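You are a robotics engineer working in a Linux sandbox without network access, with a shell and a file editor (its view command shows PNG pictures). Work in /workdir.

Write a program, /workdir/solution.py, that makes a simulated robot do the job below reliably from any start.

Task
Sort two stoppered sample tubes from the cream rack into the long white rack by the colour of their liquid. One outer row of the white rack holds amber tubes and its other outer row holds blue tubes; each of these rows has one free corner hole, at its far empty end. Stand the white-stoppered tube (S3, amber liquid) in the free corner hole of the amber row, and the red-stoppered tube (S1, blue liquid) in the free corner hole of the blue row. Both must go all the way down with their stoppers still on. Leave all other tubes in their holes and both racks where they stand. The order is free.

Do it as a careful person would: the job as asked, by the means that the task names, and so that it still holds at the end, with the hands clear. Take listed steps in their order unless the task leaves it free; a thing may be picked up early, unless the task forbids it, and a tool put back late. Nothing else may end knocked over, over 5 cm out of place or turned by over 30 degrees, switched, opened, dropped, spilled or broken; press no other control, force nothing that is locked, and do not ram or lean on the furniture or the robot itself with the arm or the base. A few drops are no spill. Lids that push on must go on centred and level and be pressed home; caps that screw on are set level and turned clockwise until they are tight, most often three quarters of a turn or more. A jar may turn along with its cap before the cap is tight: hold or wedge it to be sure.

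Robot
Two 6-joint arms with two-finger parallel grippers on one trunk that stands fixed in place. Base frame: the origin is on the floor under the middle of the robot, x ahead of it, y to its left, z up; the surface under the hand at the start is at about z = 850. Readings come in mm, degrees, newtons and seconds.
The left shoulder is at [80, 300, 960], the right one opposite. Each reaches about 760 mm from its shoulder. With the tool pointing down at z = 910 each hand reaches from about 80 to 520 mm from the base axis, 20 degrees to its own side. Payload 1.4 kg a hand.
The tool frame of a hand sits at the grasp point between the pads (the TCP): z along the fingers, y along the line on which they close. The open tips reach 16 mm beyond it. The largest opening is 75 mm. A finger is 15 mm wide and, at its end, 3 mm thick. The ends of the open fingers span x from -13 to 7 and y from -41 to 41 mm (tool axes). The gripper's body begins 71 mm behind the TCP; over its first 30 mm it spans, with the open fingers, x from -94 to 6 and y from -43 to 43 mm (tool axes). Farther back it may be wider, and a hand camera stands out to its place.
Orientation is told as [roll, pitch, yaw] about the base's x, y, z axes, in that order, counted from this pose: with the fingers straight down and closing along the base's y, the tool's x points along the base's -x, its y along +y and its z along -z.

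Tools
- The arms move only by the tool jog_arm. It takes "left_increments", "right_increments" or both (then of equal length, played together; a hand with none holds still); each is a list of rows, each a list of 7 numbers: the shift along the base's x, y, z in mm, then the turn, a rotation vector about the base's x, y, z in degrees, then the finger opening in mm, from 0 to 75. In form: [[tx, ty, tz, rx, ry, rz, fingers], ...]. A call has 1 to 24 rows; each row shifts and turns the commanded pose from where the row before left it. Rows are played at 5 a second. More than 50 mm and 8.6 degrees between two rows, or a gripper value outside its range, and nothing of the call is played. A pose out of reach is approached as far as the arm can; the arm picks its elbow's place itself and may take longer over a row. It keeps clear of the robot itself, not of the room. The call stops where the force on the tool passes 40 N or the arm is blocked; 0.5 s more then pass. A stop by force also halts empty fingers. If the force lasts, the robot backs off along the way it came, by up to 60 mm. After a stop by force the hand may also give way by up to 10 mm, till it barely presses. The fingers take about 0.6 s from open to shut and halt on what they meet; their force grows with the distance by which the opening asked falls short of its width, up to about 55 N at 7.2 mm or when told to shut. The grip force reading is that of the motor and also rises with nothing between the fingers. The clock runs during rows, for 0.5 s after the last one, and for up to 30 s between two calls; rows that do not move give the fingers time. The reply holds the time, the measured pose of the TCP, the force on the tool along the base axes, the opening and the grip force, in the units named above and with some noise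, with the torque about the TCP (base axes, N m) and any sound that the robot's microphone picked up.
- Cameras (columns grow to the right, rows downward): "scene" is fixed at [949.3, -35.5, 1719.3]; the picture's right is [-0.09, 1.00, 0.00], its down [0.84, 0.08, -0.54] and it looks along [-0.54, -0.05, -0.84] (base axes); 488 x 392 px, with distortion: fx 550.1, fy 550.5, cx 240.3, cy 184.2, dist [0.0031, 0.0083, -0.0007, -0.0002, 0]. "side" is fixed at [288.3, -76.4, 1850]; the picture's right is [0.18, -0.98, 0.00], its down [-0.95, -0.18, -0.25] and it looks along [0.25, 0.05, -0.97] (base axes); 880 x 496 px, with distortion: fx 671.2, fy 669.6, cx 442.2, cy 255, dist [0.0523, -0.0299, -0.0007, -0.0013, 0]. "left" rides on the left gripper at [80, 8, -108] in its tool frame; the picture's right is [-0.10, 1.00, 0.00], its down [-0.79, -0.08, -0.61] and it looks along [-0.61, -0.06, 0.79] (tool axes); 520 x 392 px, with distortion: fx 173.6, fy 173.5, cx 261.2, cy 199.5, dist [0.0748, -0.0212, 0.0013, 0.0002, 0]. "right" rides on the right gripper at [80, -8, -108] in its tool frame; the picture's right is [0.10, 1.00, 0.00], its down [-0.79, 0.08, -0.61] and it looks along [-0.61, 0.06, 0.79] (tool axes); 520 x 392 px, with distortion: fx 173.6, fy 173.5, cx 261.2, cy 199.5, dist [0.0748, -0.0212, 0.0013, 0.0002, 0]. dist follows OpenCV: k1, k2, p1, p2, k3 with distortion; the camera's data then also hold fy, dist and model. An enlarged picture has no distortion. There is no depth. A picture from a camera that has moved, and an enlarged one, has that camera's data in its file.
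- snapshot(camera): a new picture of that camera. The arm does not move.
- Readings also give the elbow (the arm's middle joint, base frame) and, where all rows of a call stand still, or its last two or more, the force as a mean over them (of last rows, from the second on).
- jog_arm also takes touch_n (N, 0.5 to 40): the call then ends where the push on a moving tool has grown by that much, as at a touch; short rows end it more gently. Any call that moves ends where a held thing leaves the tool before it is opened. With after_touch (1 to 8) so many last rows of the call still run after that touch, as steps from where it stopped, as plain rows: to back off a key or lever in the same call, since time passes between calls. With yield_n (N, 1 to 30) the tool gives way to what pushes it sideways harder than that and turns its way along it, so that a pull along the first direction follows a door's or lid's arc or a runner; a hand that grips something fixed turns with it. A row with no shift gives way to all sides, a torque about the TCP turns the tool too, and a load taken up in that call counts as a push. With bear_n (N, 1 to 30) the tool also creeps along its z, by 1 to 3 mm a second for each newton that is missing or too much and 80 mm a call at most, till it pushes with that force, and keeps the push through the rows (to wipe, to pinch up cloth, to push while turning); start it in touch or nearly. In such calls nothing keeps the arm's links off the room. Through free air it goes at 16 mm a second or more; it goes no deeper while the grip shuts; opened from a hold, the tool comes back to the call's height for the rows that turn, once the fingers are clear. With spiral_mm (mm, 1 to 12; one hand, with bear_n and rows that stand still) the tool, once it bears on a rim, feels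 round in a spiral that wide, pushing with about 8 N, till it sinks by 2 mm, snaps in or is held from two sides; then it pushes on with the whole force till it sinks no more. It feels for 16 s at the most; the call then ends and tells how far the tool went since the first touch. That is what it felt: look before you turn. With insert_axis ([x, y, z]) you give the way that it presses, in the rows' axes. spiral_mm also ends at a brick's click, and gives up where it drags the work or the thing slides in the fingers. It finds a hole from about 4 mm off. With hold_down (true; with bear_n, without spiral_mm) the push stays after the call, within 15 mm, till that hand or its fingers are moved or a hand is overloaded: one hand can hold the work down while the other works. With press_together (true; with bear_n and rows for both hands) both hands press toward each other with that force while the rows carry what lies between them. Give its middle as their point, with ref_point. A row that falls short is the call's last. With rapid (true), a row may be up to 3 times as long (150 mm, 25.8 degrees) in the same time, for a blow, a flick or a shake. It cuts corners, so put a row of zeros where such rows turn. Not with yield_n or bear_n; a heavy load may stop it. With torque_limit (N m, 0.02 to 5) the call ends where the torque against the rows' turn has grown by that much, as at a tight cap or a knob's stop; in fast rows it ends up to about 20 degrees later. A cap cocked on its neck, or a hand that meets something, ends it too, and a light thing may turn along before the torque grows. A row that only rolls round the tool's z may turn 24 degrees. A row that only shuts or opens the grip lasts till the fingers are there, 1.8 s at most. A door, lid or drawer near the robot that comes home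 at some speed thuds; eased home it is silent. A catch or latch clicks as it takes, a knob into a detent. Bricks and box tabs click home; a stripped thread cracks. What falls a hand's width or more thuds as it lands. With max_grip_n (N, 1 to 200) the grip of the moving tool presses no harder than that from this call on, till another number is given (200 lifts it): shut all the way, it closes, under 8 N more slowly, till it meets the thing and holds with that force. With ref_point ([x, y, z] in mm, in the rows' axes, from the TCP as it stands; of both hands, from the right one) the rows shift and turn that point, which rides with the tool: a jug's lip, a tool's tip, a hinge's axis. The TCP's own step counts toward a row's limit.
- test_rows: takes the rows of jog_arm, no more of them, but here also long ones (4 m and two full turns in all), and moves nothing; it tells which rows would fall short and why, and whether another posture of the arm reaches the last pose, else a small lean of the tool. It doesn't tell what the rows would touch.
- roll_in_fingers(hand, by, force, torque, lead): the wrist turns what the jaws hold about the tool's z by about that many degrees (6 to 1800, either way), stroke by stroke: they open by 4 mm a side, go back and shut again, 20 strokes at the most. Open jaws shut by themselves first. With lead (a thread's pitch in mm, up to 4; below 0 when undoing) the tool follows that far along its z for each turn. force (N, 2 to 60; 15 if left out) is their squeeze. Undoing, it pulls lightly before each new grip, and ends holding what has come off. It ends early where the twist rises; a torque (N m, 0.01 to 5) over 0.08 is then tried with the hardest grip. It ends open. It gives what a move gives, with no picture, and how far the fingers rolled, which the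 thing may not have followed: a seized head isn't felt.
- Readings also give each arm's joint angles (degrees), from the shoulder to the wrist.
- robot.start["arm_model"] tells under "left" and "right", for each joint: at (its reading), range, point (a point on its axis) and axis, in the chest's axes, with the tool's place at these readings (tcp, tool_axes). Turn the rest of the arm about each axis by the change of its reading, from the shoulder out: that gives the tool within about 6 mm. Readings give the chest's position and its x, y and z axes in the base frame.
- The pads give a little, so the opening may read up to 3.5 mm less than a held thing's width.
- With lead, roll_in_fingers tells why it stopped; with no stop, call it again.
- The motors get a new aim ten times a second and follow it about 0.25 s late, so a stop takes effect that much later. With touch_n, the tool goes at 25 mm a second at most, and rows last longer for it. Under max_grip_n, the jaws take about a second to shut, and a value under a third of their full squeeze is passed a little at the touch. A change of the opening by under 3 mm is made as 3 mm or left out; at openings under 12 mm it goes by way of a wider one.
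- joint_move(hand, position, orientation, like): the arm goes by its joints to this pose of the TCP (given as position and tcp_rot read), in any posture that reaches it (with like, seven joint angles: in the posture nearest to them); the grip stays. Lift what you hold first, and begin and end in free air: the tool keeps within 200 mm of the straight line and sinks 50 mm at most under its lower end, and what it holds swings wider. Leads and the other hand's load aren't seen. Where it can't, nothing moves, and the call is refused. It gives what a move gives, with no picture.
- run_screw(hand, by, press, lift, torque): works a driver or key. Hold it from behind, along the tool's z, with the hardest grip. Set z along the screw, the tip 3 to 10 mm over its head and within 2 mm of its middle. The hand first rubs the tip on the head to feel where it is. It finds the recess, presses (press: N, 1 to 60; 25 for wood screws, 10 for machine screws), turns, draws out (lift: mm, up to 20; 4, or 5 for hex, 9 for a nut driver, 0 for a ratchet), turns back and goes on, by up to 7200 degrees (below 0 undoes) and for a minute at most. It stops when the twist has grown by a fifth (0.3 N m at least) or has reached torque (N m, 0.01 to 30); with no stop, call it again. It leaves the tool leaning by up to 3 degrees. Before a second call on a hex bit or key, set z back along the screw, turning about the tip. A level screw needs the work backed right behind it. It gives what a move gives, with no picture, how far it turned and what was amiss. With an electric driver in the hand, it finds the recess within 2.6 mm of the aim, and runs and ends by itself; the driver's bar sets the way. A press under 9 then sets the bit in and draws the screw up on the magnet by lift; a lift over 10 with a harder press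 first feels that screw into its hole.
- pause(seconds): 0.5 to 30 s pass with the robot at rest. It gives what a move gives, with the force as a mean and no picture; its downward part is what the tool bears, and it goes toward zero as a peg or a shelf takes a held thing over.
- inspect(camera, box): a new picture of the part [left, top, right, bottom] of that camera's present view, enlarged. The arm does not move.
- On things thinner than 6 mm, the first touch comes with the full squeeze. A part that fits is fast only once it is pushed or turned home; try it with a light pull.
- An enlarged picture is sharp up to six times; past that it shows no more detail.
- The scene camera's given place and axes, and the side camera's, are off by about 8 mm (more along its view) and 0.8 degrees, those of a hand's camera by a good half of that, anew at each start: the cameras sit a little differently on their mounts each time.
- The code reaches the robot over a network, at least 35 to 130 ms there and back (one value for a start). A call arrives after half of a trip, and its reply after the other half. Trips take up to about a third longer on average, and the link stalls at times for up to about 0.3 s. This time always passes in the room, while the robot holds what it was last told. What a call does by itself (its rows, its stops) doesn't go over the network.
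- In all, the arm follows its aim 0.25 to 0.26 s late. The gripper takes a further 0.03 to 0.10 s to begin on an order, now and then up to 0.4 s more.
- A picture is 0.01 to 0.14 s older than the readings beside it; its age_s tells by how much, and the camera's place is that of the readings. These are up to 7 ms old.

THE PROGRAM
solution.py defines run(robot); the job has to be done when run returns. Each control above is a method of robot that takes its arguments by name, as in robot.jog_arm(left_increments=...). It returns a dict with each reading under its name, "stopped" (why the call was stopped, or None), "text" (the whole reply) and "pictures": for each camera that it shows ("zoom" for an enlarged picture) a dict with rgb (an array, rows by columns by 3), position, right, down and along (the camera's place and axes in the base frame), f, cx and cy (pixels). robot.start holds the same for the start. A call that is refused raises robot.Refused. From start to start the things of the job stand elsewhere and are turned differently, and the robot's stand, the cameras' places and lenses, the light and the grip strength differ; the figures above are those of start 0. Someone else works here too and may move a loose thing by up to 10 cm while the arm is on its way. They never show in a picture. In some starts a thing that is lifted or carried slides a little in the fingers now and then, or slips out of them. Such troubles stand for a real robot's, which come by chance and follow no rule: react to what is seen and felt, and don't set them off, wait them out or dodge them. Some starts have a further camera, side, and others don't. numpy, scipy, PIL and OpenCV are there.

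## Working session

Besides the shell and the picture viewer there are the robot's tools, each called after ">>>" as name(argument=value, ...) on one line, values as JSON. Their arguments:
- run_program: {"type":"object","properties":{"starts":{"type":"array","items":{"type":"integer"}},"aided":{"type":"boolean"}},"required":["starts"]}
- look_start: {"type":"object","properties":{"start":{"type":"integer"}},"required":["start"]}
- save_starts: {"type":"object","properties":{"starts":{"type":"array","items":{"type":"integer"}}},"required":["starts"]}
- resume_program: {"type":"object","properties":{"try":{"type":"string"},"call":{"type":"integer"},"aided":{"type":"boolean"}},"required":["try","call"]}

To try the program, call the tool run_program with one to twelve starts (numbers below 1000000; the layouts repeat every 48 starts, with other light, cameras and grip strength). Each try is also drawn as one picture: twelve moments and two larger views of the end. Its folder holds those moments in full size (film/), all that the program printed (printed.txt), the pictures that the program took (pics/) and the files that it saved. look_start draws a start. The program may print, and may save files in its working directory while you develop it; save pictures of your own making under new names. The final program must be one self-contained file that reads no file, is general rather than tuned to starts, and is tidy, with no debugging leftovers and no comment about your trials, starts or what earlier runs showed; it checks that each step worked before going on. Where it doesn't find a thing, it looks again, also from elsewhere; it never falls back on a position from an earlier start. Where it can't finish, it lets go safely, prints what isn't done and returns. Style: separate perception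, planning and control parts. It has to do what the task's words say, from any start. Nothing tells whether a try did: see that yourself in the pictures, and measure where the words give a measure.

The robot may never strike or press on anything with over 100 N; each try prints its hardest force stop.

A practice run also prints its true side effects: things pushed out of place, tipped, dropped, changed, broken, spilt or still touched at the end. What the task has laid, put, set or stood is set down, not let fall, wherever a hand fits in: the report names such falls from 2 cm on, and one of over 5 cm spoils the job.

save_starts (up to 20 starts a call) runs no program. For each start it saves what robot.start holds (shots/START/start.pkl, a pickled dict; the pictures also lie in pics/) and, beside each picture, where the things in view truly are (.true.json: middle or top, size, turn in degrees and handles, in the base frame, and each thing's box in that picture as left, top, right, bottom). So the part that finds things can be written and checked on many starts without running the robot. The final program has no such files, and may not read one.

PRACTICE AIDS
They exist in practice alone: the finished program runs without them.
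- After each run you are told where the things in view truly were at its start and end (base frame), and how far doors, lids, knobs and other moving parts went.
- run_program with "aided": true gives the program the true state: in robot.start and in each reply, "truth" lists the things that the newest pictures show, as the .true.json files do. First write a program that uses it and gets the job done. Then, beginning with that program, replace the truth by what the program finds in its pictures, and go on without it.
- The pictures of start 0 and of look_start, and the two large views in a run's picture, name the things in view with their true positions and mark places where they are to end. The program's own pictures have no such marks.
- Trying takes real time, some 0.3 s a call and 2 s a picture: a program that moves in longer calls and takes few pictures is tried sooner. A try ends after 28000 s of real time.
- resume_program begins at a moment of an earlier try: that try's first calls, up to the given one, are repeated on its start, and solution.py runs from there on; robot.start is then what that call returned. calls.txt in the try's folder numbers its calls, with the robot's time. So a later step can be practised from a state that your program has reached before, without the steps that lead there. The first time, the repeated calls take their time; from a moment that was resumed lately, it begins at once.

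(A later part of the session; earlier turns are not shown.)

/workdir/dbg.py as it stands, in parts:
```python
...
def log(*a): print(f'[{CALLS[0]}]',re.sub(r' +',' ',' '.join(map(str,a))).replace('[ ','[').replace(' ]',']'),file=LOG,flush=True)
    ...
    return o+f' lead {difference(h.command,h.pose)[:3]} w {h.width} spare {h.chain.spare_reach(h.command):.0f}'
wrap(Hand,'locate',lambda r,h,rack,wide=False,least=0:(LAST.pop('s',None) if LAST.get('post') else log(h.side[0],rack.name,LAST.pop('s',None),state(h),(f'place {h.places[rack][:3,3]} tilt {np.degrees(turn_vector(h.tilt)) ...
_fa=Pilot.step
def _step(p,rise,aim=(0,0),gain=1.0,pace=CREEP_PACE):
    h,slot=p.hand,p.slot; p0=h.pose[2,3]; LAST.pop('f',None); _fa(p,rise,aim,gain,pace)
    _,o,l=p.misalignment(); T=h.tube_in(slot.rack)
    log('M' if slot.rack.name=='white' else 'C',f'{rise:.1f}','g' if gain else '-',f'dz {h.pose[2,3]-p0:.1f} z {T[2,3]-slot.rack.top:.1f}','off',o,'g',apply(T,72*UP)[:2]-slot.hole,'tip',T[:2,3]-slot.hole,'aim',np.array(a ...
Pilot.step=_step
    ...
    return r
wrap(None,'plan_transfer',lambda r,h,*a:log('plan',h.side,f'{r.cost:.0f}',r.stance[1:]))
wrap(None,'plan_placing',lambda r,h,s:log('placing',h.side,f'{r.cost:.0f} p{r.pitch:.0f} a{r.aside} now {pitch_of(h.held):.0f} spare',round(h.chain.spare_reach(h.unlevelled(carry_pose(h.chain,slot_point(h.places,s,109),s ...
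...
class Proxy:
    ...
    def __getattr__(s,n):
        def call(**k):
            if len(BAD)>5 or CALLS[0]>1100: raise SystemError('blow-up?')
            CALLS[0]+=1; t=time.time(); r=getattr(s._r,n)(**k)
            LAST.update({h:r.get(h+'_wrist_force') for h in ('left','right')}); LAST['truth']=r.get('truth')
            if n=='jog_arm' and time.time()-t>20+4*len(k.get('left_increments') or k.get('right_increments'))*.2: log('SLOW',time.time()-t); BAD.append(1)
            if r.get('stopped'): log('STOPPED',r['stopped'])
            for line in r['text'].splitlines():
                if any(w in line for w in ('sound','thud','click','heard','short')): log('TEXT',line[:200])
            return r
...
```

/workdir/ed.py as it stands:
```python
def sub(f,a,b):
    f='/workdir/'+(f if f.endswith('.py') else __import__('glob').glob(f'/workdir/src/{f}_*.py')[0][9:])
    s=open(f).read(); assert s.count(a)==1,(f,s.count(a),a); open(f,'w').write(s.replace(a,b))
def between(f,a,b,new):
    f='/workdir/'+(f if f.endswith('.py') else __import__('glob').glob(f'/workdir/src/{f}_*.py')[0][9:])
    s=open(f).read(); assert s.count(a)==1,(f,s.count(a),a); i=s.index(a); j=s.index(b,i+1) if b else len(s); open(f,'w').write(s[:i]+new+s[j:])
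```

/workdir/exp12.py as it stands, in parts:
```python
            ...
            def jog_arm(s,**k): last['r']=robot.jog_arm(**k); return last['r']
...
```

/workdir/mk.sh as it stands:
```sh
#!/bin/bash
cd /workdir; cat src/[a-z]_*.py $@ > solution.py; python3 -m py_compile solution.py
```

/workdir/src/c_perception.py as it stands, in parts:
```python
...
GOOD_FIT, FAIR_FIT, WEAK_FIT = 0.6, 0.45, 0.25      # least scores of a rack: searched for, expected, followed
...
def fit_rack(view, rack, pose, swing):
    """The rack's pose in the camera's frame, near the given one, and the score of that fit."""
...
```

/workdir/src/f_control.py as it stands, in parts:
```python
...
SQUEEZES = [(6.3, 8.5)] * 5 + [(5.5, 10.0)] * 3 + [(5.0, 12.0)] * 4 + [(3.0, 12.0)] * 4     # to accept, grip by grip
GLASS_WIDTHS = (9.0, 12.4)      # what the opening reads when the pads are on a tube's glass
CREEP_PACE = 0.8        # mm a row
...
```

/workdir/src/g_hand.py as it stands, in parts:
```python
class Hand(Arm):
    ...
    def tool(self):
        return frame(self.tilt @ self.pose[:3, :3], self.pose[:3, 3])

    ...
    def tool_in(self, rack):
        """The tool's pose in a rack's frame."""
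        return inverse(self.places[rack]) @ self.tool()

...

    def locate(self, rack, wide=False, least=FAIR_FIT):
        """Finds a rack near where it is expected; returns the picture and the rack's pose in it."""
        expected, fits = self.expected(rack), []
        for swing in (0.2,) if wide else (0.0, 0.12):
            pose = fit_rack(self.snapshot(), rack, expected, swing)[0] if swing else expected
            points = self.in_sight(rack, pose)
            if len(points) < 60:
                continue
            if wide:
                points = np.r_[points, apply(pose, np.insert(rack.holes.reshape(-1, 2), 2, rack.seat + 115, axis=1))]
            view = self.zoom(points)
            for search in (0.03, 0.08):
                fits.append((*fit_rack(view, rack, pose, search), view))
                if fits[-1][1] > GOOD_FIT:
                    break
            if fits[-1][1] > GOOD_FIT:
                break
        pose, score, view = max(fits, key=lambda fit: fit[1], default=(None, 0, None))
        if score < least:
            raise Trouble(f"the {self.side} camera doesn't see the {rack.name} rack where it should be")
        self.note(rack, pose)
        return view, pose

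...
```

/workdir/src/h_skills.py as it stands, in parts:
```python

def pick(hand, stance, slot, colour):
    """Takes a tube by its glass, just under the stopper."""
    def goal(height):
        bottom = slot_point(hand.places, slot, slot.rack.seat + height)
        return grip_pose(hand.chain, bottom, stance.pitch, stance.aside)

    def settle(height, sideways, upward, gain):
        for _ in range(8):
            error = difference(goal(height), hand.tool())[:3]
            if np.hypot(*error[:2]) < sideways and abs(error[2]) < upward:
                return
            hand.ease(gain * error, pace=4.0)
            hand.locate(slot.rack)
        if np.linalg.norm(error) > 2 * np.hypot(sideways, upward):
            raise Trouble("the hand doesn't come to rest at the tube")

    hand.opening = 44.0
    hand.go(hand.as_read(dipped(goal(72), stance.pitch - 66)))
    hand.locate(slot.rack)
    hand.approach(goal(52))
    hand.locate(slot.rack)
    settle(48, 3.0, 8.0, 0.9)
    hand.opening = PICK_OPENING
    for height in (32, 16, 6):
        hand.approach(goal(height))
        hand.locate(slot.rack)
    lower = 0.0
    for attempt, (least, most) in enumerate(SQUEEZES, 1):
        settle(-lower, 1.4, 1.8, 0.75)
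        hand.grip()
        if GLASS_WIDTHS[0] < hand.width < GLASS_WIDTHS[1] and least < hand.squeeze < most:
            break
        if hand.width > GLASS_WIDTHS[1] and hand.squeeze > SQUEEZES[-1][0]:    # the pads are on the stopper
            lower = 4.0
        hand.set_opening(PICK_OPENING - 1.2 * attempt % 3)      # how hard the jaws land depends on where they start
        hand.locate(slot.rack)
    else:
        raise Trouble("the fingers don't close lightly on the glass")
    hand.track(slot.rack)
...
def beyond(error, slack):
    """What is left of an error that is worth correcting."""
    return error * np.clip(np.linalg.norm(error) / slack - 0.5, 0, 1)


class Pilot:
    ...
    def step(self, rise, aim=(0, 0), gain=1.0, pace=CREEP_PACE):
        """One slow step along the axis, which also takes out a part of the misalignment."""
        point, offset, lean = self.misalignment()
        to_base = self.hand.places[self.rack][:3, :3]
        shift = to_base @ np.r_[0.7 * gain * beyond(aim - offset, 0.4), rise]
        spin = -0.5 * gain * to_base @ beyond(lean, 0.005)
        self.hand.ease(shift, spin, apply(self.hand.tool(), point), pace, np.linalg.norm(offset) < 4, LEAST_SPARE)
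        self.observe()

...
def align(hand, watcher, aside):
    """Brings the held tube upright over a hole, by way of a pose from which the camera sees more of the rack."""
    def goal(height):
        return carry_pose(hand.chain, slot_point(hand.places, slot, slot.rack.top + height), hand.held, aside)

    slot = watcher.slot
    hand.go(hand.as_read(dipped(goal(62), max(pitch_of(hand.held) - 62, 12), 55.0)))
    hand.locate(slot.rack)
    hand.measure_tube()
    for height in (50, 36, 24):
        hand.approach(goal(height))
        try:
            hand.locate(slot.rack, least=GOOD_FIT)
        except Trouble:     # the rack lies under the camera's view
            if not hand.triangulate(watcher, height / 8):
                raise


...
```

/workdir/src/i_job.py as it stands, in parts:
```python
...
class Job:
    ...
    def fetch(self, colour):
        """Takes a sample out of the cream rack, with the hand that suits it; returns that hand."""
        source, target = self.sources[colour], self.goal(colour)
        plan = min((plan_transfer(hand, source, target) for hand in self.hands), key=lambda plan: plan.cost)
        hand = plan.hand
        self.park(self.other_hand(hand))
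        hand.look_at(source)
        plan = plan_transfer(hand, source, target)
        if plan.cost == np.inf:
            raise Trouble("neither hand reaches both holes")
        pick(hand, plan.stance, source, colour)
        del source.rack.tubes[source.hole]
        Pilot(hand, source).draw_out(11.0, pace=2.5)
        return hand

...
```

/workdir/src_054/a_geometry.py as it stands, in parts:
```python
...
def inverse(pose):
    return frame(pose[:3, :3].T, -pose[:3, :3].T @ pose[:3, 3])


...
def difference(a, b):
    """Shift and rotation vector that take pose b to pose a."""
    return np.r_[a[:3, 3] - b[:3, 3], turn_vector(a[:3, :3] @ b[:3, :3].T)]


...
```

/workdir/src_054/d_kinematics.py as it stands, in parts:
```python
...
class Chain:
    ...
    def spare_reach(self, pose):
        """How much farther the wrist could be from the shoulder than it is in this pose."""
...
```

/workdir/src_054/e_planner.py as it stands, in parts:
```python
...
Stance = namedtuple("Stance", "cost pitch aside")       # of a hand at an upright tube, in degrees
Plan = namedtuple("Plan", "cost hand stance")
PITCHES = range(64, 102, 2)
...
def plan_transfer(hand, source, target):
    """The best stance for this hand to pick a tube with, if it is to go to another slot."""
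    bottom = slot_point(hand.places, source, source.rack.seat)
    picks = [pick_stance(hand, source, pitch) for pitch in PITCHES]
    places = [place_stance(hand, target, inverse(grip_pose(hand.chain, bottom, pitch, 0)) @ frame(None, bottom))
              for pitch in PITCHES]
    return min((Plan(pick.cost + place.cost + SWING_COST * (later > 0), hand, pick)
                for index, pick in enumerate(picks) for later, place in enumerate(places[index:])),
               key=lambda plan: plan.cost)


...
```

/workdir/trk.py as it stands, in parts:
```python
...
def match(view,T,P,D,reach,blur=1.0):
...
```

View /workdir/runs/055_start27/film.png

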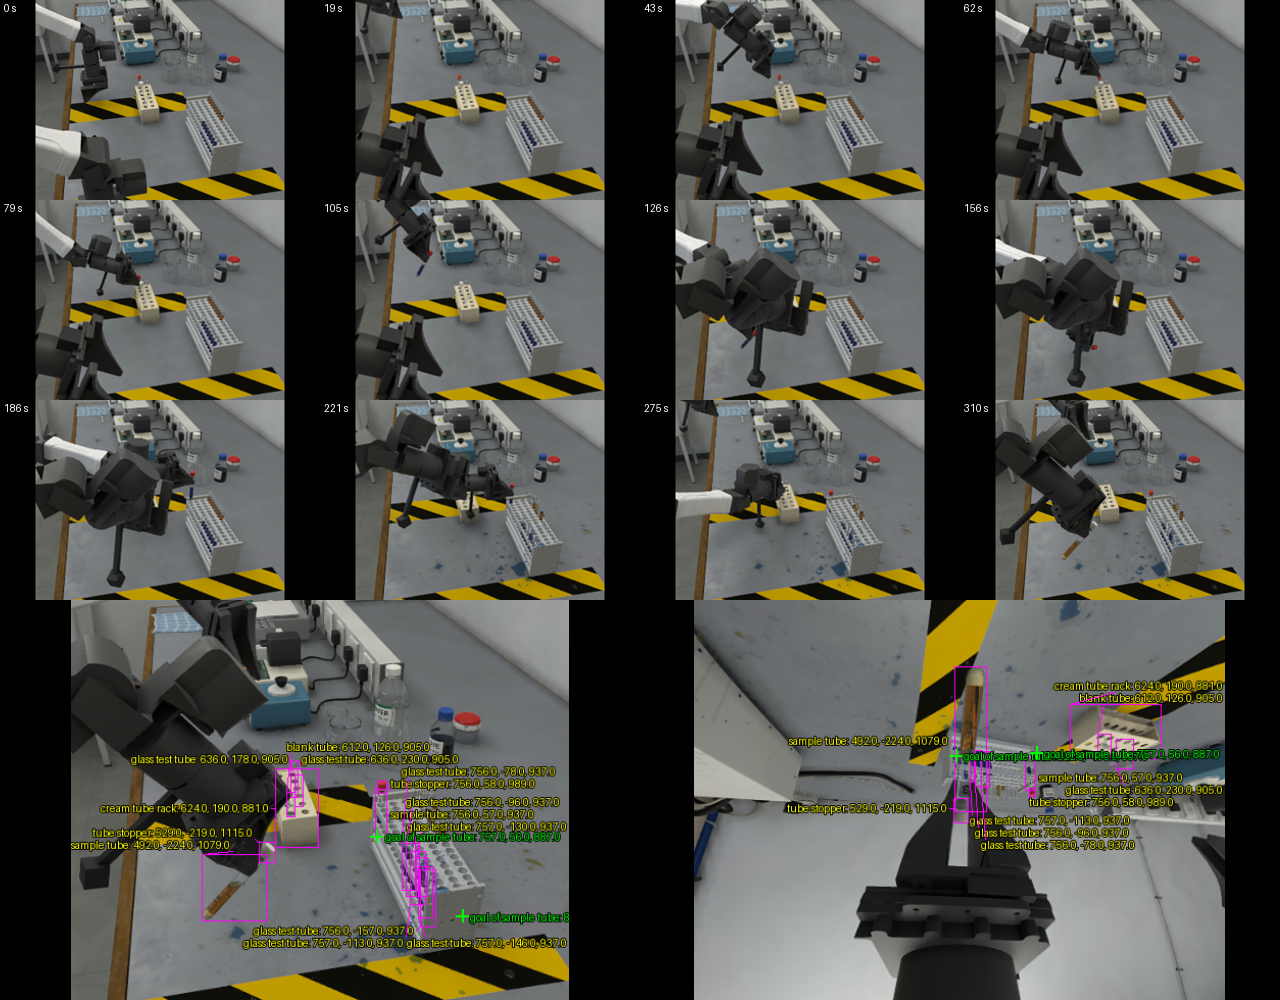

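```bash
cd /workdir; grep -v "  tube" runs/055_start27/log.txt | awk -F'[][]' '$2>=60 && $2<=186' | cut -c1-190 | grep -v "cream\|\] C " | head -60;  grep -v "  tube" runs/055_start37/log.txt | awk -F'[][]' '$2>=336 && $2<=362' | cut -c1-190; grep "  tube" runs/055_start37/log.txt | awk -F'[][]' '$2>=350 && $2<=362' | cut -c1-190
```

```text
[60] << draw_out None
[60] >> place
[63] l white [0.45, 0.89] tip [-298.8 107.7 80.3] lean [28.8 -10.6] lead [2.4 -2.2 -6.6] w 12.0 spare 19 place [784.3 -50.2 849.3] tilt [1.4 -0.6 0.]
[66] held 65.9 [-9.1 0.7 82.4] z 1107 12.0 7.2
[69] r white [0.61, 0.98] grip pt [-238.1 -223.8 233.8] pitch 63.7 lead [1.5 1.6 -5.] w 75.0 spare 34 place [794.6 -57.1 850.3] tilt [0.6 0. 0.]
[69] placing left 57 p88 a16 now 66 spare 19 rel 13
[69] >> swing
[73] held 66.2 [-9.1 0.6 82.4] z 951 11.8 6.1
[76] held 66.2 [-9.2 0.7 82.4] z 947 11.8 5.8
[79] held 66.1 [-9.1 0.6 82.4] z 944 11.8 6.1
[82] held 66.3 [-8.7 0.6 82.5] z 941 11.8 5.4
[85] held 66.0 [-9.2 0.7 82.4] z 937 11.8 5.4
[88] held 66.0 [-9.1 0.6 82.4] z 935 11.8 6.2
[91] held 66.0 [-9.2 0.7 82.4] z 931 11.8 5.9
[94] held 66.2 [-8.9 0.7 82.5] z 927 11.8 5.6
[97] held 66.9 [-8.9 0.6 82.3] z 926 11.8 5.6
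[100] held 70.5 [-9.1 0.6 81.7] z 923 11.5 4.5
[103] held 70.8 [-9.1 0.7 81.7] z 922 11.2 21.3
[106] held 72.5 [-9.5 0.7 81.2] z 921 11.2 21.1
[109] held 76.3 [-8.8 0.7 80.7] z 917 11.2 20.8
[112] held 80.3 [-8.6 0.7 80.2] z 914 11.2 21.3
[115] held 85.2 [-7.4 0.5 80.] z 909 11.2 21.7
[118] held 88.1 [-7.7 0.6 79.3] z 906 11.2 21.5
[121] held 88.4 [-7.6 0.6 79.3] z 914 11.2 20.7
[121] << swing None
[124] l white [0.39, 0.84] tip [-322. 110.4 98.8] lean [43. -16.1] lead [3.8 0.1 -4.2] w 11.2 spare 19 place [785.4 -47.2 849.4] tilt [1.4 -0.6 0.]
[124] >> align
[126] l white [1.0] tip [-163. 34.3 70.9] lean [25.8 -1.3] lead [2.7 -2.1 -4.4] w 11.2 spare 21 
[128] held 85.6 [-7.9 0.6 79.8] z 1097 11.2 21.1
[130] l white [0.62] tip [-13.5 -0.1 50.5] lean [0.5 0.2] lead [3.3 2.8 -5.8] w 11.2 spare 9 
[132] l white [0.91] tip [-7.4 1.4 37.] lean [-0. 0.1] lead [2.7 2.7 -6.3] w 11.2 spare 10 
[134] l white [0.91] tip [-3.2 0.3 22.5] lean [-0.2 -0.] lead [2.5 1.3 -4.1] w 11.2 spare 10 
[134] << align None
[134] placing left 53 p86 a16 now 86 spare 11 rel 13
[141] M -6.0 g dz -8.8 z 13.0 off [-0.8 -0.1] g [-0.8 -0.1] tip [-0.8 -0.1] aim [0 0] in [-8. 0.6 79.8] sp 10 [80. 81.] [85 86]
[145] M -5.7 g dz -6.3 z 7.2 off [-0.3 0.7] g [-0.1 0.5] tip [-0.3 0.7] aim [0 0] in [-8.1 0.7 79.8] sp 11 [83. 84.] [80 86]
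[149] M -3.4 g dz -1.1 z 5.8 off [0.2 -0.1] g [0.2 -0.1] tip [0.2 -0.1] aim [0 0] in [-8. 0.6 79.7] sp 12 [84. 83.] [85 86]
[153] M -2.8 g dz -3.1 z 2.1 off [-0.2 0.8] g [-0.1 0.5] tip [-0.2 0.8] aim [0 0] in [-8.1 0.7 79.8] sp 12 [75. 82.] [90 85]
[153] << hover None
[157] M -3.5 g dz -4.6 z -1.8 off [0.2 -0.6] g [0.3 -0.8] tip [0.2 -0.7] aim [0. 0.] in [-8. 0.7 79.7] sp 14 [79. 83.] [91 85]
[161] M -2.2 g dz -2.0 z -4.5 off [0.2 0.7] g [0.2 0.4] tip [0.2 0.6] aim [0. 0.] in [-8.1 0.7 79.7] sp 14 [84. 84.] [93 86]
[165] M -2.2 g dz -4.2 z -9.0 off [-0.4 -0.8] g [-0.2 -1.] tip [-0.5 -0.9] aim [0. 0.] in [-8. 0.6 79.7] sp 15 [83. 83.] [97 85]
[165] << descend True
[172]  tri True pad moved [0.2 0.3 0.7] lean [-0.1 0.1] pitch 85.7 
[172] M -6.0 g dz -5.8 z -13.7 off [-0.1 1.1] g [0.3 0.7] tip [-0.1 0.9] aim [0. 0.] in [-8. 0.6 79.8] sp 16 [90. 87.] [33 86 91]
[173] SLOW 72.08105945587158
[176] M -6.0 g dz -7.1 z -21.3 off [0. -0.1] g [-0. 0.] tip [0.1 -0.5] aim [0. 0.] in [-7.8 0.5 79.9] sp 19 [80. 77.] [85 80]
[177] SLOW 49.23600101470947
[180] M -6.0 g dz -3.4 z -24.0 off [0.2 0.6] g [0.1 0.5] tip [0.1 0.4] aim [0. 0.] in [-7.9 0.6 79.8] sp 20 [83. 79.] [78 81]
[181] SLOW 54.35297989845276
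[184] M -6.0 g dz -4.8 z -28.9 off [0.4 0.1] g [0.3 -0.] tip [0.1 -0.2] aim [0. 0.] in [-7.9 0.5 79.8] sp 20 [77. 79.] [65 81]
[185] SLOW 28.75056004524231
[338] TROUBLE the right camera doesn't see the white rack where it should be [0.0, 0.0, 0.09, 0.12, 0.24]
[343]  tri True pad moved [2.6 -0.5 -1.2] lean [0.9 0.2] pitch 93.9 tip [-10.4 -4.9 47.2] lean [1.2 0.5] lead [1.4 1.1 -11.6] w 11.4 spare 10
[347] TROUBLE the right camera doesn't see the white rack where it should be [0.0, 0.0, 0.17, 0.03, 0.47]
[352]  tri True pad moved [0.2 -0.1 0.] lean [0.2 -0.1] pitch 94.0 tip [-3.2 -0.8 45.7] lean [-1.1 0.3] lead [1.4 1.7 -11.6] w 11.4 spare 10
[354] r white [0.62] tip [0.1 -44.8 23.5] lean [0.1 -0.] lead [1.1 0.7 -11.8] w 11.4 spare 10 
[354] << align None
[354] placing right 151 p94 a0 now 94 spare 4 rel 35
[360]  tri False pad moved [0.1 0.1 -0.3] lean [0. -0.] pitch 94.0 
[360] TROUBLE the tube isn't made out at its hole None
[352]  tube [79.] 0.88 moved tip [0. -0. 0.] top [0. 0.1 0.]
[352]  tube [74. 85.] 0.71 moved tip [0. -0.3 0.6] top [0.3 -0.4 0.6]
[360]  tube [79.] 0.9 moved tip [0.1 0.1 0.] top [0.1 0.1 0.]
[360]  tube [-6. -8.] 0.0 moved tip [-0.4 -0.3 -2.] top [-0.2 -0.2 -2.]
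```

```bash
cd /workdir; for f in runs/05[2345]_*/log.txt; do echo -n "${f:5:11} "; grep -E "\] held |>> swing|<< pick" $f | awk '/swing/{printf "S "} /pick/{printf "| "} /held/{printf "%s ", $NF}'; echo; done | grep -E " S |[ ]1[2-9]\.|[ ]2[0-9]\." | cut -c1-260
cat > expr.py <<'EOF'
def run(robot):
    out=open('log.txt','w')
    def go(tag,op,n=4,**k):
        r=robot.jog_arm(left_increments=[[0,0,0,0,0,0,op]]*n,**k)
        print(tag,op,k,r['left_gripper_width'],r['left_finger_force'],r['stopped'],[l for l in r['text'].splitlines() if 'sound' in l or 'left_' not in l and 'right_' not in l and 'chest' not in l and 'time' not in l][:2],flush=True)
    go('a',0)
    for g in (7.5,6,4,2,1): go('b',0,max_grip_n=g)
    go('c',0,max_grip_n=7.9)
    for op in (5,8,9,10,11): go('d',op)
EOF
cp expr.py solution.py
```

```text
053_start27 | 6.0 S 6.4 6.6 6.4 6.1 6.8 6.7 6.6 6.4 6.0 5.3 4.8 4.7 5.2 5.4 4.9 4.5 4.9 5.2 5.0 | 7.4 S 6.7 7.3 7.3 7.0 6.4 7.3 7.4 6.7 7.0 7.5 6.6 6.6 7.2 7.2 
053_start37 | 11.4 S 11.4 11.2 11.4 11.7 11.5 11.2 10.5 10.9 11.0 11.5 10.6 10.2 9.2 9.3 8.7 9.3 
053_start5/ | 7.4 S 7.7 7.5 7.5 6.7 7.2 7.2 7.1 7.7 7.7 7.9 7.1 7.7 8.0 7.5 7.6 | 5.5 S 5.7 5.3 4.7 5.3 5.4 S 5.5 5.4 5.3 5.8 5.6 5.4 5.3 4.7 5.5 5.1 5.4 5.3 5.1 5.9 5.6 S 5.1 4.7 5.3 5.5 5.9 4.9 5.6 5.3 4.9 5.4 4.9 5.4 5.7 5.5 5.3 5.1 
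054_start27 | 6.4 S 6.1 6.5 6.4 6.1 6.2 7.0 6.7 7.0 6.1 6.7 5.9 4.5 5.0 5.4 5.2 4.1 4.7 | 7.6 S 7.9 7.8 7.7 7.9 7.8 8.3 8.4 7.0 7.3 7.1 6.9 6.3 
054_start37 | 10.3 S 10.5 10.1 10.6 10.5 10.2 10.6 10.7 10.4 10.8 10.0 8.9 8.6 8.4 9.1 8.7 9.0 8.2 | 9.3 S 9.1 9.4 9.6 9.6 9.8 9.2 9.0 8.0 8.1 8.4 8.4 8.4 
054_start5/ | 8.0 S 8.7 8.4 8.1 8.3 7.9 8.6 8.2 8.0 7.9 8.3 9.0 8.0 | 7.5 S 7.6 7.1 7.8 7.3 6.7 7.5 7.3 7.4 6.9 7.7 7.4 7.3 7.1 
055_start27 | 7.2 S 6.1 5.8 6.1 5.4 5.4 6.2 5.9 5.6 5.6 4.5 21.3 21.1 20.8 21.3 21.7 21.5 20.7 21.1 | 7.2 
055_start37 | 6.5 S 7.6 6.4 6.7 7.1 7.0 7.5 7.2 7.3 6.2 6.2 4.7 4.8 5.1 5.2 4.5 4.7 | 8.1 S 8.2 7.9 8.2 8.3 8.0 7.9 7.8 7.0 7.0 7.2 6.8 6.7 6.5 6.8 7.0 
055_start5/ | 7.9 S 7.2 7.2 7.3 7.4 7.4 7.7 7.8 8.2 7.6 7.5 | 6.8 S 7.3 6.7 7.0 7.1 7.2 7.0 6.6 7.0 7.3 6.9 6.8 6.4 6.6 
```

>>> resume_program(try="055_start27", call=118)

```text
start 27: the program ran to its end; ended at 174 s after 12 calls; force stops 0; side effects: sample is still touched; picture: runs/056_start27/film.png
truly, at the start (base frame, mm): sample tube middle [612.0, 204.0, 905.0], turned -90.0 degrees; white rack back row hole 15 top [822.0, -156.0, 887.0], turned -90.0 degrees; sample tube middle [612.0, 256.0, 905.0], turned -90.0 degrees; white rack front row hole 1 top [756.0, 56.0, 887.0], turned -90.0 degrees; tube stopper middle [612.0, 256.0, 957.0], turned -90.0 degrees; tube stopper middle [612.0, 204.0, 957.0], turned -90.0 degrees; glass test tube middle [637.0, 229.0, 905.0], turned -90.0 degrees; cream tube rack middle [625.0, 190.0, 881.0], turned -90.0 degrees; glass test tube middle [637.0, 178.0, 905.0], turned -90.0 degrees; blank tube middle [612.0, 126.0, 905.0], turned -90.0 degrees; vortex mixer speed dial middle [578.0, 598.0, 883.0],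 turned to 0.0 degrees (shut 0.0, open 140.0); controller power switch middle [637.0, -594.0, 913.0], turned to -9.0 degrees (shut -9.0, open 9.0); glass test tube middle [758.0, -156.0, 937.0], turned -90.0 degrees; lab beaker middle [780.0, 390.0, 897.0], turned -70.0 degrees; glass test tube middle [758.0, -141.0, 937.0], turned -90.0 degrees; vortex mixer mode dial middle [578.0, 653.0, 883.0], turned to 50.0 degrees (shut 0.0, open 100.0)
truly, at the end (base frame, mm): sample tube middle [611.0, 204.0, 905.0], turned -90.0 degrees; white rack back row hole 15 top [822.0, -156.0, 887.0], turned -90.0 degrees; sample tube middle [508.0, -43.0, 880.0], turned -117.0 degrees; white rack front row hole 1 top [756.0, 56.0, 887.0], turned -90.0 degrees; tube stopper middle [542.0, -69.0, 909.0], turned -117.0 degrees; blank tube middle [612.0, 126.0, 905.0], turned -90.0 degrees; glass test tube middle [757.0, -65.0, 937.0], turned -90.0 degrees; glass test tube middle [757.0, -80.0, 937.0], turned -90.0 degrees; glass test tube middle [757.0, -95.0, 937.0], turned -90.0 degrees; glass test tube middle [758.0, -111.0, 937.0], turned -90.0 degrees; glass test tube middle [758.0, -126.0, 937.0], turned -90.0 degrees; glass test tube middle [758.0, -141.0, 937.0], turned -90.0 degrees; glass test tube middle [637.0, 178.0, 905.0], turned -90.0 degrees; glass test tube middle [758.0, -156.0, 937.0], turned -90.0 degrees; cream tube rack middle [624.0, 190.0, 881.0], turned -90.0 degrees; white test tube rack middle [789.0, -41.0, 908.0], turned -90.0 degrees
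truly, parts that move: vortex mixer speed dial turns from 0 (shut) to 140 (open) degrees: 0 at the start, 0 to 0 on the way, 0 at the end; controller power switch turns from -9 (shut) to 9 (open) degrees: -9 at the start, -9 to -9 on the way, -9 at the end; vortex mixer mode dial turns from 0 (shut) to 100 (open) degrees: 50 at the start, 50 to 50 on the way, 50 at the end; vortex mixer cup slides from 0 (shut) to 3 (open) mm: -0 at the start, -0 to -0 on the way, -0 at the end; colorimeter filter dial turns from 0 (shut) to 110 (open) degrees: 0 at the start, 0 to 0 on the way, 0 at the end; controller test button slides from 0 (shut) to 2 (open) mm: -0 at the start, -0 to -0 on the way, -0 at the end
a 0 {} 11.2 21.1 None ["left joints allow a turn about the tool's z of: [120.0, -120.0]"]
b 0 {'max_grip_n': 7.5} 11.2 21.1 None ["left joints allow a turn about the tool's z of: [120.0, -120.0]"]
b 0 {'max_grip_n': 6} 11.2 21.3 None ["left joints allow a turn about the tool's z of: [120.0, -120.0]"]
b 0 {'max_grip_n': 4} 11.2 21.0 None ["left joints allow a turn about the tool's z of: [120.0, -120.0]"]
b 0 {'max_grip_n': 2} 11.2 21.3 None ["left joints allow a turn about the tool's z of: [120.0, -120.0]"]
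b 0 {'max_grip_n': 1} 11.2 20.9 None ["left joints allow a turn about the tool's z of: [120.0, -120.0]"]
c 0 {'max_grip_n': 7.9} 11.2 21.0 None ["left joints allow a turn about the tool's z of: [120.0, -120.0]"]
d 5 {} 11.2 21.1 None ["left joints allow a turn about the tool's z of: [120.0, -120.0]"]
d 8 {} 11.2 20.9 None ["left joints allow a turn about the tool's z of: [120.0, -120.0]"]
d 9 {} 11.2 20.4 None ["left joints allow a turn about the tool's z of: [120.0, -120.0]"]
d 10 {} 11.2 20.8 None ["left joints allow a turn about the tool's z of: [120.0, -120.0]"]
d 11 {} 10.9 50.6 None ["left joints allow a turn about the tool's z of: [120.0, -120.0]"]
```

```bash
cd /workdir; cat > t31.py <<'EOF'
import re,glob,sys,numpy as np
np.set_printoptions(precision=2,suppress=True,linewidth=200)
def vec(s): return np.array([float(x) for x in s.split()])
ins=[]
for b in sys.argv[1:]:
  for f in sorted(glob.glob(f'runs/{b}_*/log.txt')):
    cur=[]; side=None
    for l in open(f):
        m=re.match(r'\[(\d+)\] placing (\w+)',l)
        if m: side=m[2]
        m=re.match(r'\[(\d+)\] M (\S+) (\S) dz (\S+) z (\S+) off \[(.*?)\] g \[(.*?)\] tip \[(.*?)\] aim \[(.*?)\]',l)
        if m: cur.append(np.r_[float(m[2]),float(m[4]),float(m[5]),vec(m[6]),vec(m[7]),vec(m[8]),vec(m[9]),m[3]=='g'])
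        elif '<< let_go' in l or '<< place' in l:
            if cur: ins.append((f,side,np.array(cur))); cur=[]
P=[]
for f,s,a in ins:
    e=a[:,3:5]-a[:,9:11]
    ok=(a[1:,11]>0)&(a[1:,0]<0)&(a[:-1,2]<8)
    p=np.c_[a[:-1,3:5]-a[1:,9:11],e[1:]][ok]; P.append(p)
    c=[(p[:,i]*p[:,i+2]).sum()/(p[:,i]**2).sum() for i in (0,1)]
    if '055' in f: print(f[5:16],s[0],len(p),'rms',np.sqrt((p[:,2:]**2).mean(0)),'ac',np.array(c),'max',np.abs(p[:,2:]).max(0))
P=np.vstack(P)
for i in (0,1):
  for lo,hi in ((0,.25),(.25,.45),(.45,.7),(.7,1.0),(1.0,3)):
    s=P[(np.abs(P[:,i])>=lo)&(np.abs(P[:,i])<hi)]; y=s[:,i+2]*np.sign(s[:,i]+1e-9)
    print('xy'[i],lo,hi,len(s),'next mean %.2f sd %.2f  rms %.2f p(>1) %.2f'%(y.mean(),y.std(),np.sqrt((y**2).mean()),(np.abs(y)>1).mean()))
EOF
python t31.py 052 053 054 055
```

```text
055_start19 l 17 rms [0.43 0.54] ac [ 0.34 -0.09] max [1. 1.]
055_start19 r 14 rms [0.37 0.45] ac [0.55 0.02] max [1.1 0.8]
055_start20 l 15 rms [0.42 0.35] ac [0.33 0.72] max [0.8 0.9]
055_start20 r 14 rms [0.43 0.52] ac [ 0.35 -0.6 ] max [1.1 1.1]
055_start21 l 16 rms [0.41 0.55] ac [0.36 0.18] max [0.9 1.1]
055_start21 r 14 rms [0.43 0.64] ac [-0.12 -0.92] max [0.7 1.6]
055_start23 l 17 rms [0.39 0.44] ac [0.52 0.06] max [0.6 0.9]
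055_start23 r 14 rms [0.5 0.5] ac [ 0.28 -0.47] max [1.1 1.1]
055_start24 l 18 rms [0.4 0.3] ac [0.36 0.49] max [1.  0.6]
055_start24 r 16 rms [0.44 0.54] ac [-0.33  0.25] max [0.9 1.2]
055_start25 l 9 rms [0.51 0.41] ac [ 0.34 -0.56] max [1.1 0.7]
055_start25 r 14 rms [0.54 0.41] ac [ 0.32 -0.31] max [0.9 0.6]
055_start27 l 15 rms [0.35 0.54] ac [ 0.31 -0.51] max [0.6 1.1]
055_start28 l 16 rms [0.19 0.45] ac [0.13 0.62] max [0.3 0.9]
055_start28 r 17 rms [0.54 0.72] ac [-0.03 -0.15] max [1.4 2. ]
055_start33 l 11 rms [0.48 0.58] ac [0.32 0.13] max [0.9 1. ]
055_start33 r 17 rms [0.33 0.51] ac [-0.01 -0.19] max [0.7 0.8]
055_start34 l 15 rms [0.41 0.27] ac [0.01 0.12] max [0.8 0.5]
055_start34 r 20 rms [0.5 0.5] ac [ 0.07 -0.41] max [0.8 1.3]
055_start37 l 14 rms [0.3  0.77] ac [-0.02 -0.91] max [0.6 1.1]
055_start37 r 9 rms [0.41 0.48] ac [-0.34 -0.51] max [0.7 1. ]
055_start5/ r 17 rms [0.39 0.74] ac [-0.08 -0.23] max [0.9 1.9]
055_start5/ r 10 rms [0.63 0.67] ac [ 0.11 -0.57] max [1.2 1.1]
x 0 0.25 305 next mean 0.06 sd 0.42  rms 0.42 p(>1) 0.02
x 0.25 0.45 193 next mean 0.15 sd 0.45  rms 0.47 p(>1) 0.04
x 0.45 0.7 95 next mean 0.03 sd 0.41  rms 0.41 p(>1) 0.00
x 0.7 1.0 62 next mean 0.04 sd 0.51  rms 0.51 p(>1) 0.02
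x 1.0 3 26 next mean -0.08 sd 0.45  rms 0.46 p(>1) 0.00
y 0 0.25 254 next mean 0.04 sd 0.47  rms 0.47 p(>1) 0.04
y 0.25 0.45 178 next mean -0.03 sd 0.50  rms 0.50 p(>1) 0.03
y 0.45 0.7 134 next mean -0.15 sd 0.56  rms 0.58 p(>1) 0.03
y 0.7 1.0 85 next mean -0.22 sd 0.62  rms 0.66 p(>1) 0.12
y 1.0 3 30 next mean -0.28 sd 0.55  rms 0.62 p(>1) 0.07
```

```bash
cd /workdir; cat >> t31.py <<'EOF'
print('by lean')
Q=[]
for f,s,a in ins:
    ok=(a[1:,11]>0)&(a[1:,0]<0)&(a[:-1,2]<8)&(a[:-1,2]>-30)
    lean=(a[:-1,5:7]-a[:-1,7:9])/72
    Q.append(np.c_[a[:-1,3:5]-a[1:,9:11],a[1:,3:5]-a[1:,9:11],lean*1000,(a[1:,5:7]-a[1:,7:9])/72*1000,a[1:,0],a[1:,1]][ok])
Q=np.vstack(Q)
for i in (0,1):
    A=np.c_[Q[:,i],Q[:,4+i],Q[:,8]]; c=np.linalg.lstsq(A,Q[:,2+i],rcond=None)[0]; r=Q[:,2+i]-A@c
    print('xy'[i],'coef off,lean,rise',c.round(3),'sd',r.std().round(2),'lean ac',((Q[:,4+i]*Q[:,6+i]).sum()/(Q[:,4+i]**2).sum()).round(2),'corr(r,dlean)',np.corrcoef(r,Q[:,6+i]-Q[:,4+i])[0,1].round(2),'corr(r,dz err)',np.corrcoef(r,Q[:,9]-Q[:,8])[0,1].round(2))
    for lo,hi in ((0,2),(2,4),(4,7),(7,30)):
        k=(np.abs(Q[:,4+i])>=lo)&(np.abs(Q[:,4+i])<hi); print('  ',lo,hi,k.sum(),r[k].std().round(2))
EOF
python t31.py 052 053 054 055 | sed -n '/by lean/,$p'
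```

```text
by lean
x coef off,lean,rise [ 0.1  0.  -0. ] sd 0.43 lean ac 0.77 corr(r,dlean) -0.36 corr(r,dz err) 0.17
   0 2 154 0.4
   2 4 83 0.46
   4 7 129 0.42
   7 30 65 0.46
y coef off,lean,rise [-0.22 -0.01 -0.01] sd 0.54 lean ac 0.73 corr(r,dlean) -0.22 corr(r,dz err) 0.04
   0 2 212 0.5
   2 4 96 0.56
   4 7 102 0.53
   7 30 21 0.71
```

```bash
cd /workdir; cat > e2.py <<'EOF'
from ed import *
sub('h',"""        shift = to_base @ np.r_[0.7 * gain * beyond(aim - offset, 0.4), rise]
""","""        error, across = to_base @ np.r_[gain * beyond(aim - offset, 0.4), 0], self.hand.tool()[:3, 1]
        shift = 0.7 * error - 0.22 * (error @ across) * across + rise * to_base[:, 2]   # the wrist tends to overshoot
""")
sub('e','Plan = namedtuple("Plan", "cost hand stance")','Plan = namedtuple("Plan", "cost hand stance pivots")')
sub('e',"SWING_COST * (later > 0), hand, pick)","SWING_COST * (later > 0), hand, pick, later > 0)")
sub('h',"def pick(hand, stance, slot, colour):\n","def pick(plan, slot, colour):\n")
sub('h',"""    hand.opening = 44.0
""","""    hand, stance = plan.hand, plan.stance
    hand.opening = 44.0
""")
sub('h',"least < hand.squeeze < most:","least < hand.squeeze - PIVOT_LOSS * plan.pivots < most:")
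sub('f',"GLASS_WIDTHS = (9.0","PIVOT_LOSS = 1.8        # by which a grip slackens as the tube pivots; one that gets too slack tightens hard\nGLASS_WIDTHS = (9.0")
sub('i',"pick(hand, plan.stance, source, colour)","pick(plan, source, colour)")
sub('g','''    def locate(self, rack, wide=False, least=FAIR_FIT):
        """Finds a rack near where it is expected; returns the picture and the rack's pose in it."""
''','''    def locate(self, rack, wide=False, least=FAIR_FIT, within=np.inf):
        """Finds a rack near where it is expected; returns the picture and the rack's pose in it.

        A fit doesn't count if it puts the tool farther than within from where the motors have it.
        """
''')
sub('g',"""                fits.append((*fit_rack(view, rack, pose, search), view))
""","""                fitted, score = fit_rack(view, rack, pose, search)
                jump = np.linalg.norm(difference(inverse(self.mount @ fitted), self.tool_in(rack))[:3])
                fits.append((fitted, score * (jump < within), view))
""")
sub('h',"hand.locate(slot.rack, least=GOOD_FIT)","hand.locate(slot.rack, least=GOOD_FIT, within=12.0)")
sub('dbg.py',"wide=False,least=0:","wide=False,least=0,within=0:")
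sub('dbg.py',"""f'sp {h.chain.spare_reach(h.pose):.0f}',LAST""","""f'sp {h.chain.spare_reach(h.pose):.0f} sq {h.squeeze}',LAST""")
sub('dbg.py',"f'{r.cost:.0f}',r.stance[1:]))","f'{r.cost:.0f}',r.stance[1:],r.pivots))")
sub('dbg.py',"if len(BAD)>5 or","if len(BAD)>3 or")
EOF
python e2.py; ./mk.sh dbg.py; python -c "import solution"; rm -f log.txt
```

```text
(no output)
```

>>> run_program(starts=[1013,2043,3013,4015,5027,6001,7047,8006,90002,100043,555555,777790])

```text
start 1013: the program ran to its end; ended at 589 s after 552 calls; force stops 0; side effects: none; picture: runs/057_start1013/film.png
truly, at the start (base frame, mm): sample tube middle [611.0, 104.0, 905.0], turned -90.0 degrees; white rack back row hole 15 top [821.0, -256.0, 887.0], turned -90.0 degrees; sample tube middle [611.0, 156.0, 905.0], turned -90.0 degrees; white rack front row hole 1 top [755.0, -44.0, 887.0], turned -90.0 degrees; vortex mixer speed dial middle [578.0, 498.0, 883.0], turned to 0.0 degrees (shut 0.0, open 140.0); tube stopper middle [611.0, 156.0, 957.0], turned -90.0 degrees; glass test tube middle [636.0, 129.0, 905.0], turned -90.0 degrees; tube stopper middle [611.0, 104.0, 957.0], turned -90.0 degrees; vortex mixer mode dial middle [578.0, 553.0, 883.0], turned to 50.0 degrees (shut 0.0, open 100.0); cream tube rack middle [624.0, 90.0, 881.0], turned -90.0 degrees; glass test tube middle [636.0, 78.0, 905.0], turned -90.0 degrees; vortex mixer middle [665.0, 525.0, 893.0], turned -90.0 degrees; blank tube middle [611.0, 26.0, 905.0], turned -90.0 degrees; vortex mixer cup middle [677.0, 525.0, 951.0], slid to -0.0 (shut 0.0, open 3.0); glass test tube middle [757.0, -256.0, 937.0], turned -90.0 degrees; glass test tube middle [757.0, -241.0, 937.0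], turned -90.0 degrees
truly, at the end (base frame, mm): sample tube middle [821.0, -256.0, 937.0], turned -107.0 degrees; white rack back row hole 15 top [821.0, -256.0, 887.0], turned -90.0 degrees; sample tube middle [756.0, -44.0, 937.0], turned -86.0 degrees; white rack front row hole 1 top [755.0, -44.0, 887.0], turned -90.0 degrees; vortex mixer mode dial middle [578.0, 553.0, 883.0], turned to 50.0 degrees (shut 0.0, open 100.0); vortex mixer speed dial middle [578.0, 498.0, 883.0], turned to 0.0 degrees (shut 0.0, open 140.0); colorimeter filter dial middle [614.0, 684.0, 921.0], turned to 0.0 degrees (shut 0.0, open 110.0); colorimeter power switch middle [579.0, 680.0, 881.0], turned to -9.0 degrees (shut -9.0, open 9.0); vortex mixer cup middle [677.0, 525.0, 951.0], slid to -0.0 (shut 0.0, open 3.0); glass test tube middle [757.0, -256.0, 937.0], turned -90.0 degrees; glass test tube middle [757.0, -241.0, 937.0], turned -90.0 degrees; vortex mixer middle [665.0, 525.0, 893.0], turned -90.0 degrees; glass test tube middle [757.0, -226.0, 937.0], turned -90.0 degrees; glass test tube middle [757.0, -211.0, 937.0], turned -90.0 degrees; glass test tube middle [757.0, -195.0, 937.0], turned -90.0 degrees; tube stopper middle [821.0, -255.0, 989.0], turned -107.0 degrees
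truly, parts that move: vortex mixer speed dial turns from 0 (shut) to 140 (open) degrees: 0 at the start, 0 to 0 on the way, 0 at the end; vortex mixer mode dial turns from 0 (shut) to 100 (open) degrees: 50 at the start, 50 to 50 on the way, 50 at the end; vortex mixer cup slides from 0 (shut) to 3 (open) mm: -0 at the start, -0 to -0 on the way, -0 at the end; colorimeter filter dial turns from 0 (shut) to 110 (open) degrees: 0 at the start, 0 to 0 on the way, 0 at the end; colorimeter power switch turns from -9 (shut) to 9 (open) degrees: -9 at the start, -9 to -9 on the way, -9 at the end
S1 (blue, red stopper) is in its hole
S3 (amber, white stopper) is in its hole

start 2043: the program ran to its end; ended at 464 s after 431 calls; force stops 0; side effects: none; picture: runs/057_start2043/film.png
truly, at the start (base frame, mm): sample tube middle [612.0, 204.0, 905.0], turned -90.0 degrees; white rack back row hole 15 top [822.0, -156.0, 887.0], turned -90.0 degrees; sample tube middle [612.0, 256.0, 905.0], turned -90.0 degrees; white rack front row hole 1 top [756.0, 56.0, 887.0], turned -90.0 degrees; tube stopper middle [612.0, 256.0, 957.0], turned -90.0 degrees; tube stopper middle [612.0, 204.0, 957.0], turned -90.0 degrees; glass test tube middle [637.0, 229.0, 905.0], turned -90.0 degrees; cream tube rack middle [625.0, 190.0, 881.0], turned -90.0 degrees; glass test tube middle [637.0, 178.0, 905.0], turned -90.0 degrees; blank tube middle [612.0, 126.0, 905.0], turned -90.0 degrees; vortex mixer speed dial middle [578.0, 598.0, 883.0], turned to 0.0 degrees (shut 0.0, open 140.0); controller power switch middle [637.0, -594.0, 913.0], turned to -9.0 degrees (shut -9.0, open 9.0); glass test tube middle [758.0, -156.0, 937.0], turned -90.0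 degrees; lab beaker middle [780.0, 390.0, 897.0], turned -70.0 degrees; vortex mixer mode dial middle [578.0, 653.0, 883.0], turned to 50.0 degrees (shut 0.0, open 100.0); glass test tube middle [758.0, -141.0, 937.0], turned -90.0 degrees
truly, at the end (base frame, mm): sample tube middle [821.0, -156.0, 937.0], turned -137.0 degrees; white rack back row hole 15 top [822.0, -156.0, 887.0], turned -90.0 degrees; sample tube middle [757.0, 56.0, 937.0], turned -78.0 degrees; white rack front row hole 1 top [756.0, 56.0, 887.0], turned -90.0 degrees; vortex mixer speed dial middle [578.0, 598.0, 883.0], turned to 0.0 degrees (shut 0.0, open 140.0); vortex mixer mode dial middle [578.0, 653.0, 883.0], turned to 50.0 degrees (shut 0.0, open 100.0); controller power switch middle [637.0, -594.0, 913.0], turned to -9.0 degrees (shut -9.0, open 9.0); vortex mixer cup middle [677.0, 625.0, 951.0], slid to -0.0 (shut 0.0, open 3.0); vortex mixer middle [665.0, 625.0, 893.0], turned -90.0 degrees; colorimeter filter dial middle [614.0, 784.0, 921.0], turned to 0.0 degrees (shut 0.0, open 110.0); controller test button middle [635.0, -659.0, 909.0], slid to -0.0 (shut 0.0, open 2.0); glass test tube middle [758.0, -156.0, 937.0], turned -90.0 degrees; glass test tube middle [758.0, -141.0, 937.0], turned -90.0 degrees; glass test tube middle [758.0, -126.0, 937.0], turned -90.0 degrees; controller reset button middle [633.0, -704.0, 909.0], slid to -0.0 (shut 0.0, open 2.0); tube stopper middle [821.0, -155.0, 989.0], turned -137.0 degrees
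truly, parts that move: vortex mixer speed dial turns from 0 (shut) to 140 (open) degrees: 0 at the start, 0 to 0 on the way, 0 at the end; controller power switch turns from -9 (shut) to 9 (open) degrees: -9 at the start, -9 to -9 on the way, -9 at the end; vortex mixer mode dial turns from 0 (shut) to 100 (open) degrees: 50 at the start, 50 to 50 on the way, 50 at the end; vortex mixer cup slides from 0 (shut) to 3 (open) mm: -0 at the start, -0 to -0 on the way, -0 at the end; colorimeter filter dial turns from 0 (shut) to 110 (open) degrees: 0 at the start, 0 to 0 on the way, 0 at the end; controller test button slides from 0 (shut) to 2 (open) mm: -0 at the start, -0 to -0 on the way, -0 at the end; controller reset button slides from 0 (shut) to 2 (open) mm: -0 at the start, -0 to -0 on the way, -0 at the end
S1 (blue, red stopper) is in its hole
S3 (amber, white stopper) is in its hole

start 3013: the program ran to its end; ended at 522 s after 464 calls; force stops 0; side effects: none; picture: runs/057_start3013/film.png
truly, at the start (base frame, mm): sample tube middle [608.0, 204.0, 905.0], turned -90.0 degrees; white rack back row hole 15 top [818.0, -156.0, 887.0], turned -90.0 degrees; sample tube middle [608.0, 256.0, 905.0], turned -90.0 degrees; white rack front row hole 1 top [752.0, 56.0, 887.0], turned -90.0 degrees; tube stopper middle [608.0, 256.0, 957.0], turned -90.0 degrees; tube stopper middle [608.0, 204.0, 957.0], turned -90.0 degrees; glass test tube middle [633.0, 229.0, 905.0], turned -90.0 degrees; cream tube rack middle [621.0, 190.0, 881.0], turned -90.0 degrees; glass test tube middle [633.0, 178.0, 905.0], turned -90.0 degrees; blank tube middle [608.0, 126.0, 905.0], turned -90.0 degrees; vortex mixer speed dial middle [578.0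, 598.0, 883.0], turned to 0.0 degrees (shut 0.0, open 140.0); controller power switch middle [637.0, -594.0, 913.0], turned to -9.0 degrees (shut -9.0, open 9.0); glass test tube middle [754.0, -156.0, 937.0], turned -90.0 degrees; glass test tube middle [754.0, -141.0, 937.0], turned -90.0 degrees; lab beaker middle [780.0, 390.0, 897.0], turned -70.0 degrees; vortex mixer mode dial middle [578.0, 653.0, 883.0], turned to 50.0 degrees (shut 0.0, open 100.0)
truly, at the end (base frame, mm): sample tube middle [817.0, -157.0, 937.0], turned -134.0 degrees; white rack back row hole 15 top [818.0, -156.0, 887.0], turned -90.0 degrees; sample tube middle [752.0, 56.0, 937.0], turned -76.0 degrees; white rack front row hole 1 top [752.0, 56.0, 887.0], turned -90.0 degrees; vortex mixer speed dial middle [578.0, 598.0, 883.0], turned to 0.0 degrees (shut 0.0, open 140.0); vortex mixer mode dial middle [578.0, 653.0, 883.0], turned to 50.0 degrees (shut 0.0, open 100.0); controller power switch middle [637.0, -594.0, 913.0], turned to -9.0 degrees (shut -9.0, open 9.0); vortex mixer cup middle [677.0, 625.0, 951.0], slid to -0.0 (shut 0.0, open 3.0); vortex mixer middle [665.0, 625.0, 893.0], turned -90.0 degrees; colorimeter filter dial middle [614.0, 784.0, 921.0], turned to 0.0 degrees (shut 0.0, open 110.0); controller test button middle [635.0, -659.0, 909.0], slid to -0.0 (shut 0.0, open 2.0); glass test tube middle [754.0, -156.0, 937.0], turned -90.0 degrees; glass test tube middle [754.0, -141.0, 937.0], turned -90.0 degrees; glass test tube middle [754.0, -126.0, 937.0], turned -90.0 degrees; colorimeter read button middle [610.0, 839.0, 912.0], slid to -0.0 (shut 0.0, open 2.0); tube stopper middle [817.0, -157.0, 989.0], turned -134.0 degrees
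truly, parts that move: vortex mixer speed dial turns from 0 (shut) to 140 (open) degrees: 0 at the start, 0 to 0 on the way, 0 at the end; controller power switch turns from -9 (shut) to 9 (open) degrees: -9 at the start, -9 to -9 on the way, -9 at the end; vortex mixer mode dial turns from 0 (shut) to 100 (open) degrees: 50 at the start, 50 to 50 on the way, 50 at the end; vortex mixer cup slides from 0 (shut) to 3 (open) mm: -0 at the start, -0 to -0 on the way, -0 at the end; colorimeter filter dial turns from 0 (shut) to 110 (open) degrees: 0 at the start, 0 to 0 on the way, 0 at the end; colorimeter read button slides from 0 (shut) to 2 (open) mm: -0 at the start, -0 to -0 on the way, -0 at the end; controller test button slides from 0 (shut) to 2 (open) mm: -0 at the start, -0 to -0 on the way, -0 at the end
S1 (blue, red stopper) is in its hole
S3 (amber, white stopper) is in its hole

start 4015: the program ran to its end; ended at 370 s after 366 calls; force stops 0; side effects: none; picture: runs/057_start4015/film.png
truly, at the start (base frame, mm): sample tube middle [574.0, 254.0, 905.0], turned -90.0 degrees; white rack back row hole 15 top [784.0, -106.0, 887.0], turned -90.0 degrees; sample tube middle [574.0, 306.0, 905.0], turned -90.0 degrees; white rack front row hole 1 top [718.0, 106.0, 887.0], turned -90.0 degrees; tube stopper middle [574.0, 306.0, 957.0], turned -90.0 degrees; tube stopper middle [574.0, 254.0, 957.0], turned -90.0 degrees; cream tube rack middle [587.0, 240.0, 881.0], turned -90.0 degrees; glass test tube middle [599.0, 279.0, 905.0], turned -90.0 degrees; glass test tube middle [599.0, 228.0, 905.0], turned -90.0 degrees; blank tube middle [574.0, 176.0, 905.0], turned -90.0 degrees; controller power switch middle [637.0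, -544.0, 913.0], turned to -9.0 degrees (shut -9.0, open 9.0); glass test tube middle [720.0, -106.0, 937.0], turned -90.0 degrees; glass test tube middle [720.0, -91.0, 937.0], turned -90.0 degrees; vortex mixer speed dial middle [578.0, 648.0, 883.0], turned to 0.0 degrees (shut 0.0, open 140.0); controller test button middle [635.0, -609.0, 909.0], slid to -0.0 (shut 0.0, open 2.0); glass test tube middle [720.0, -76.0, 937.0], turned -90.0 degrees
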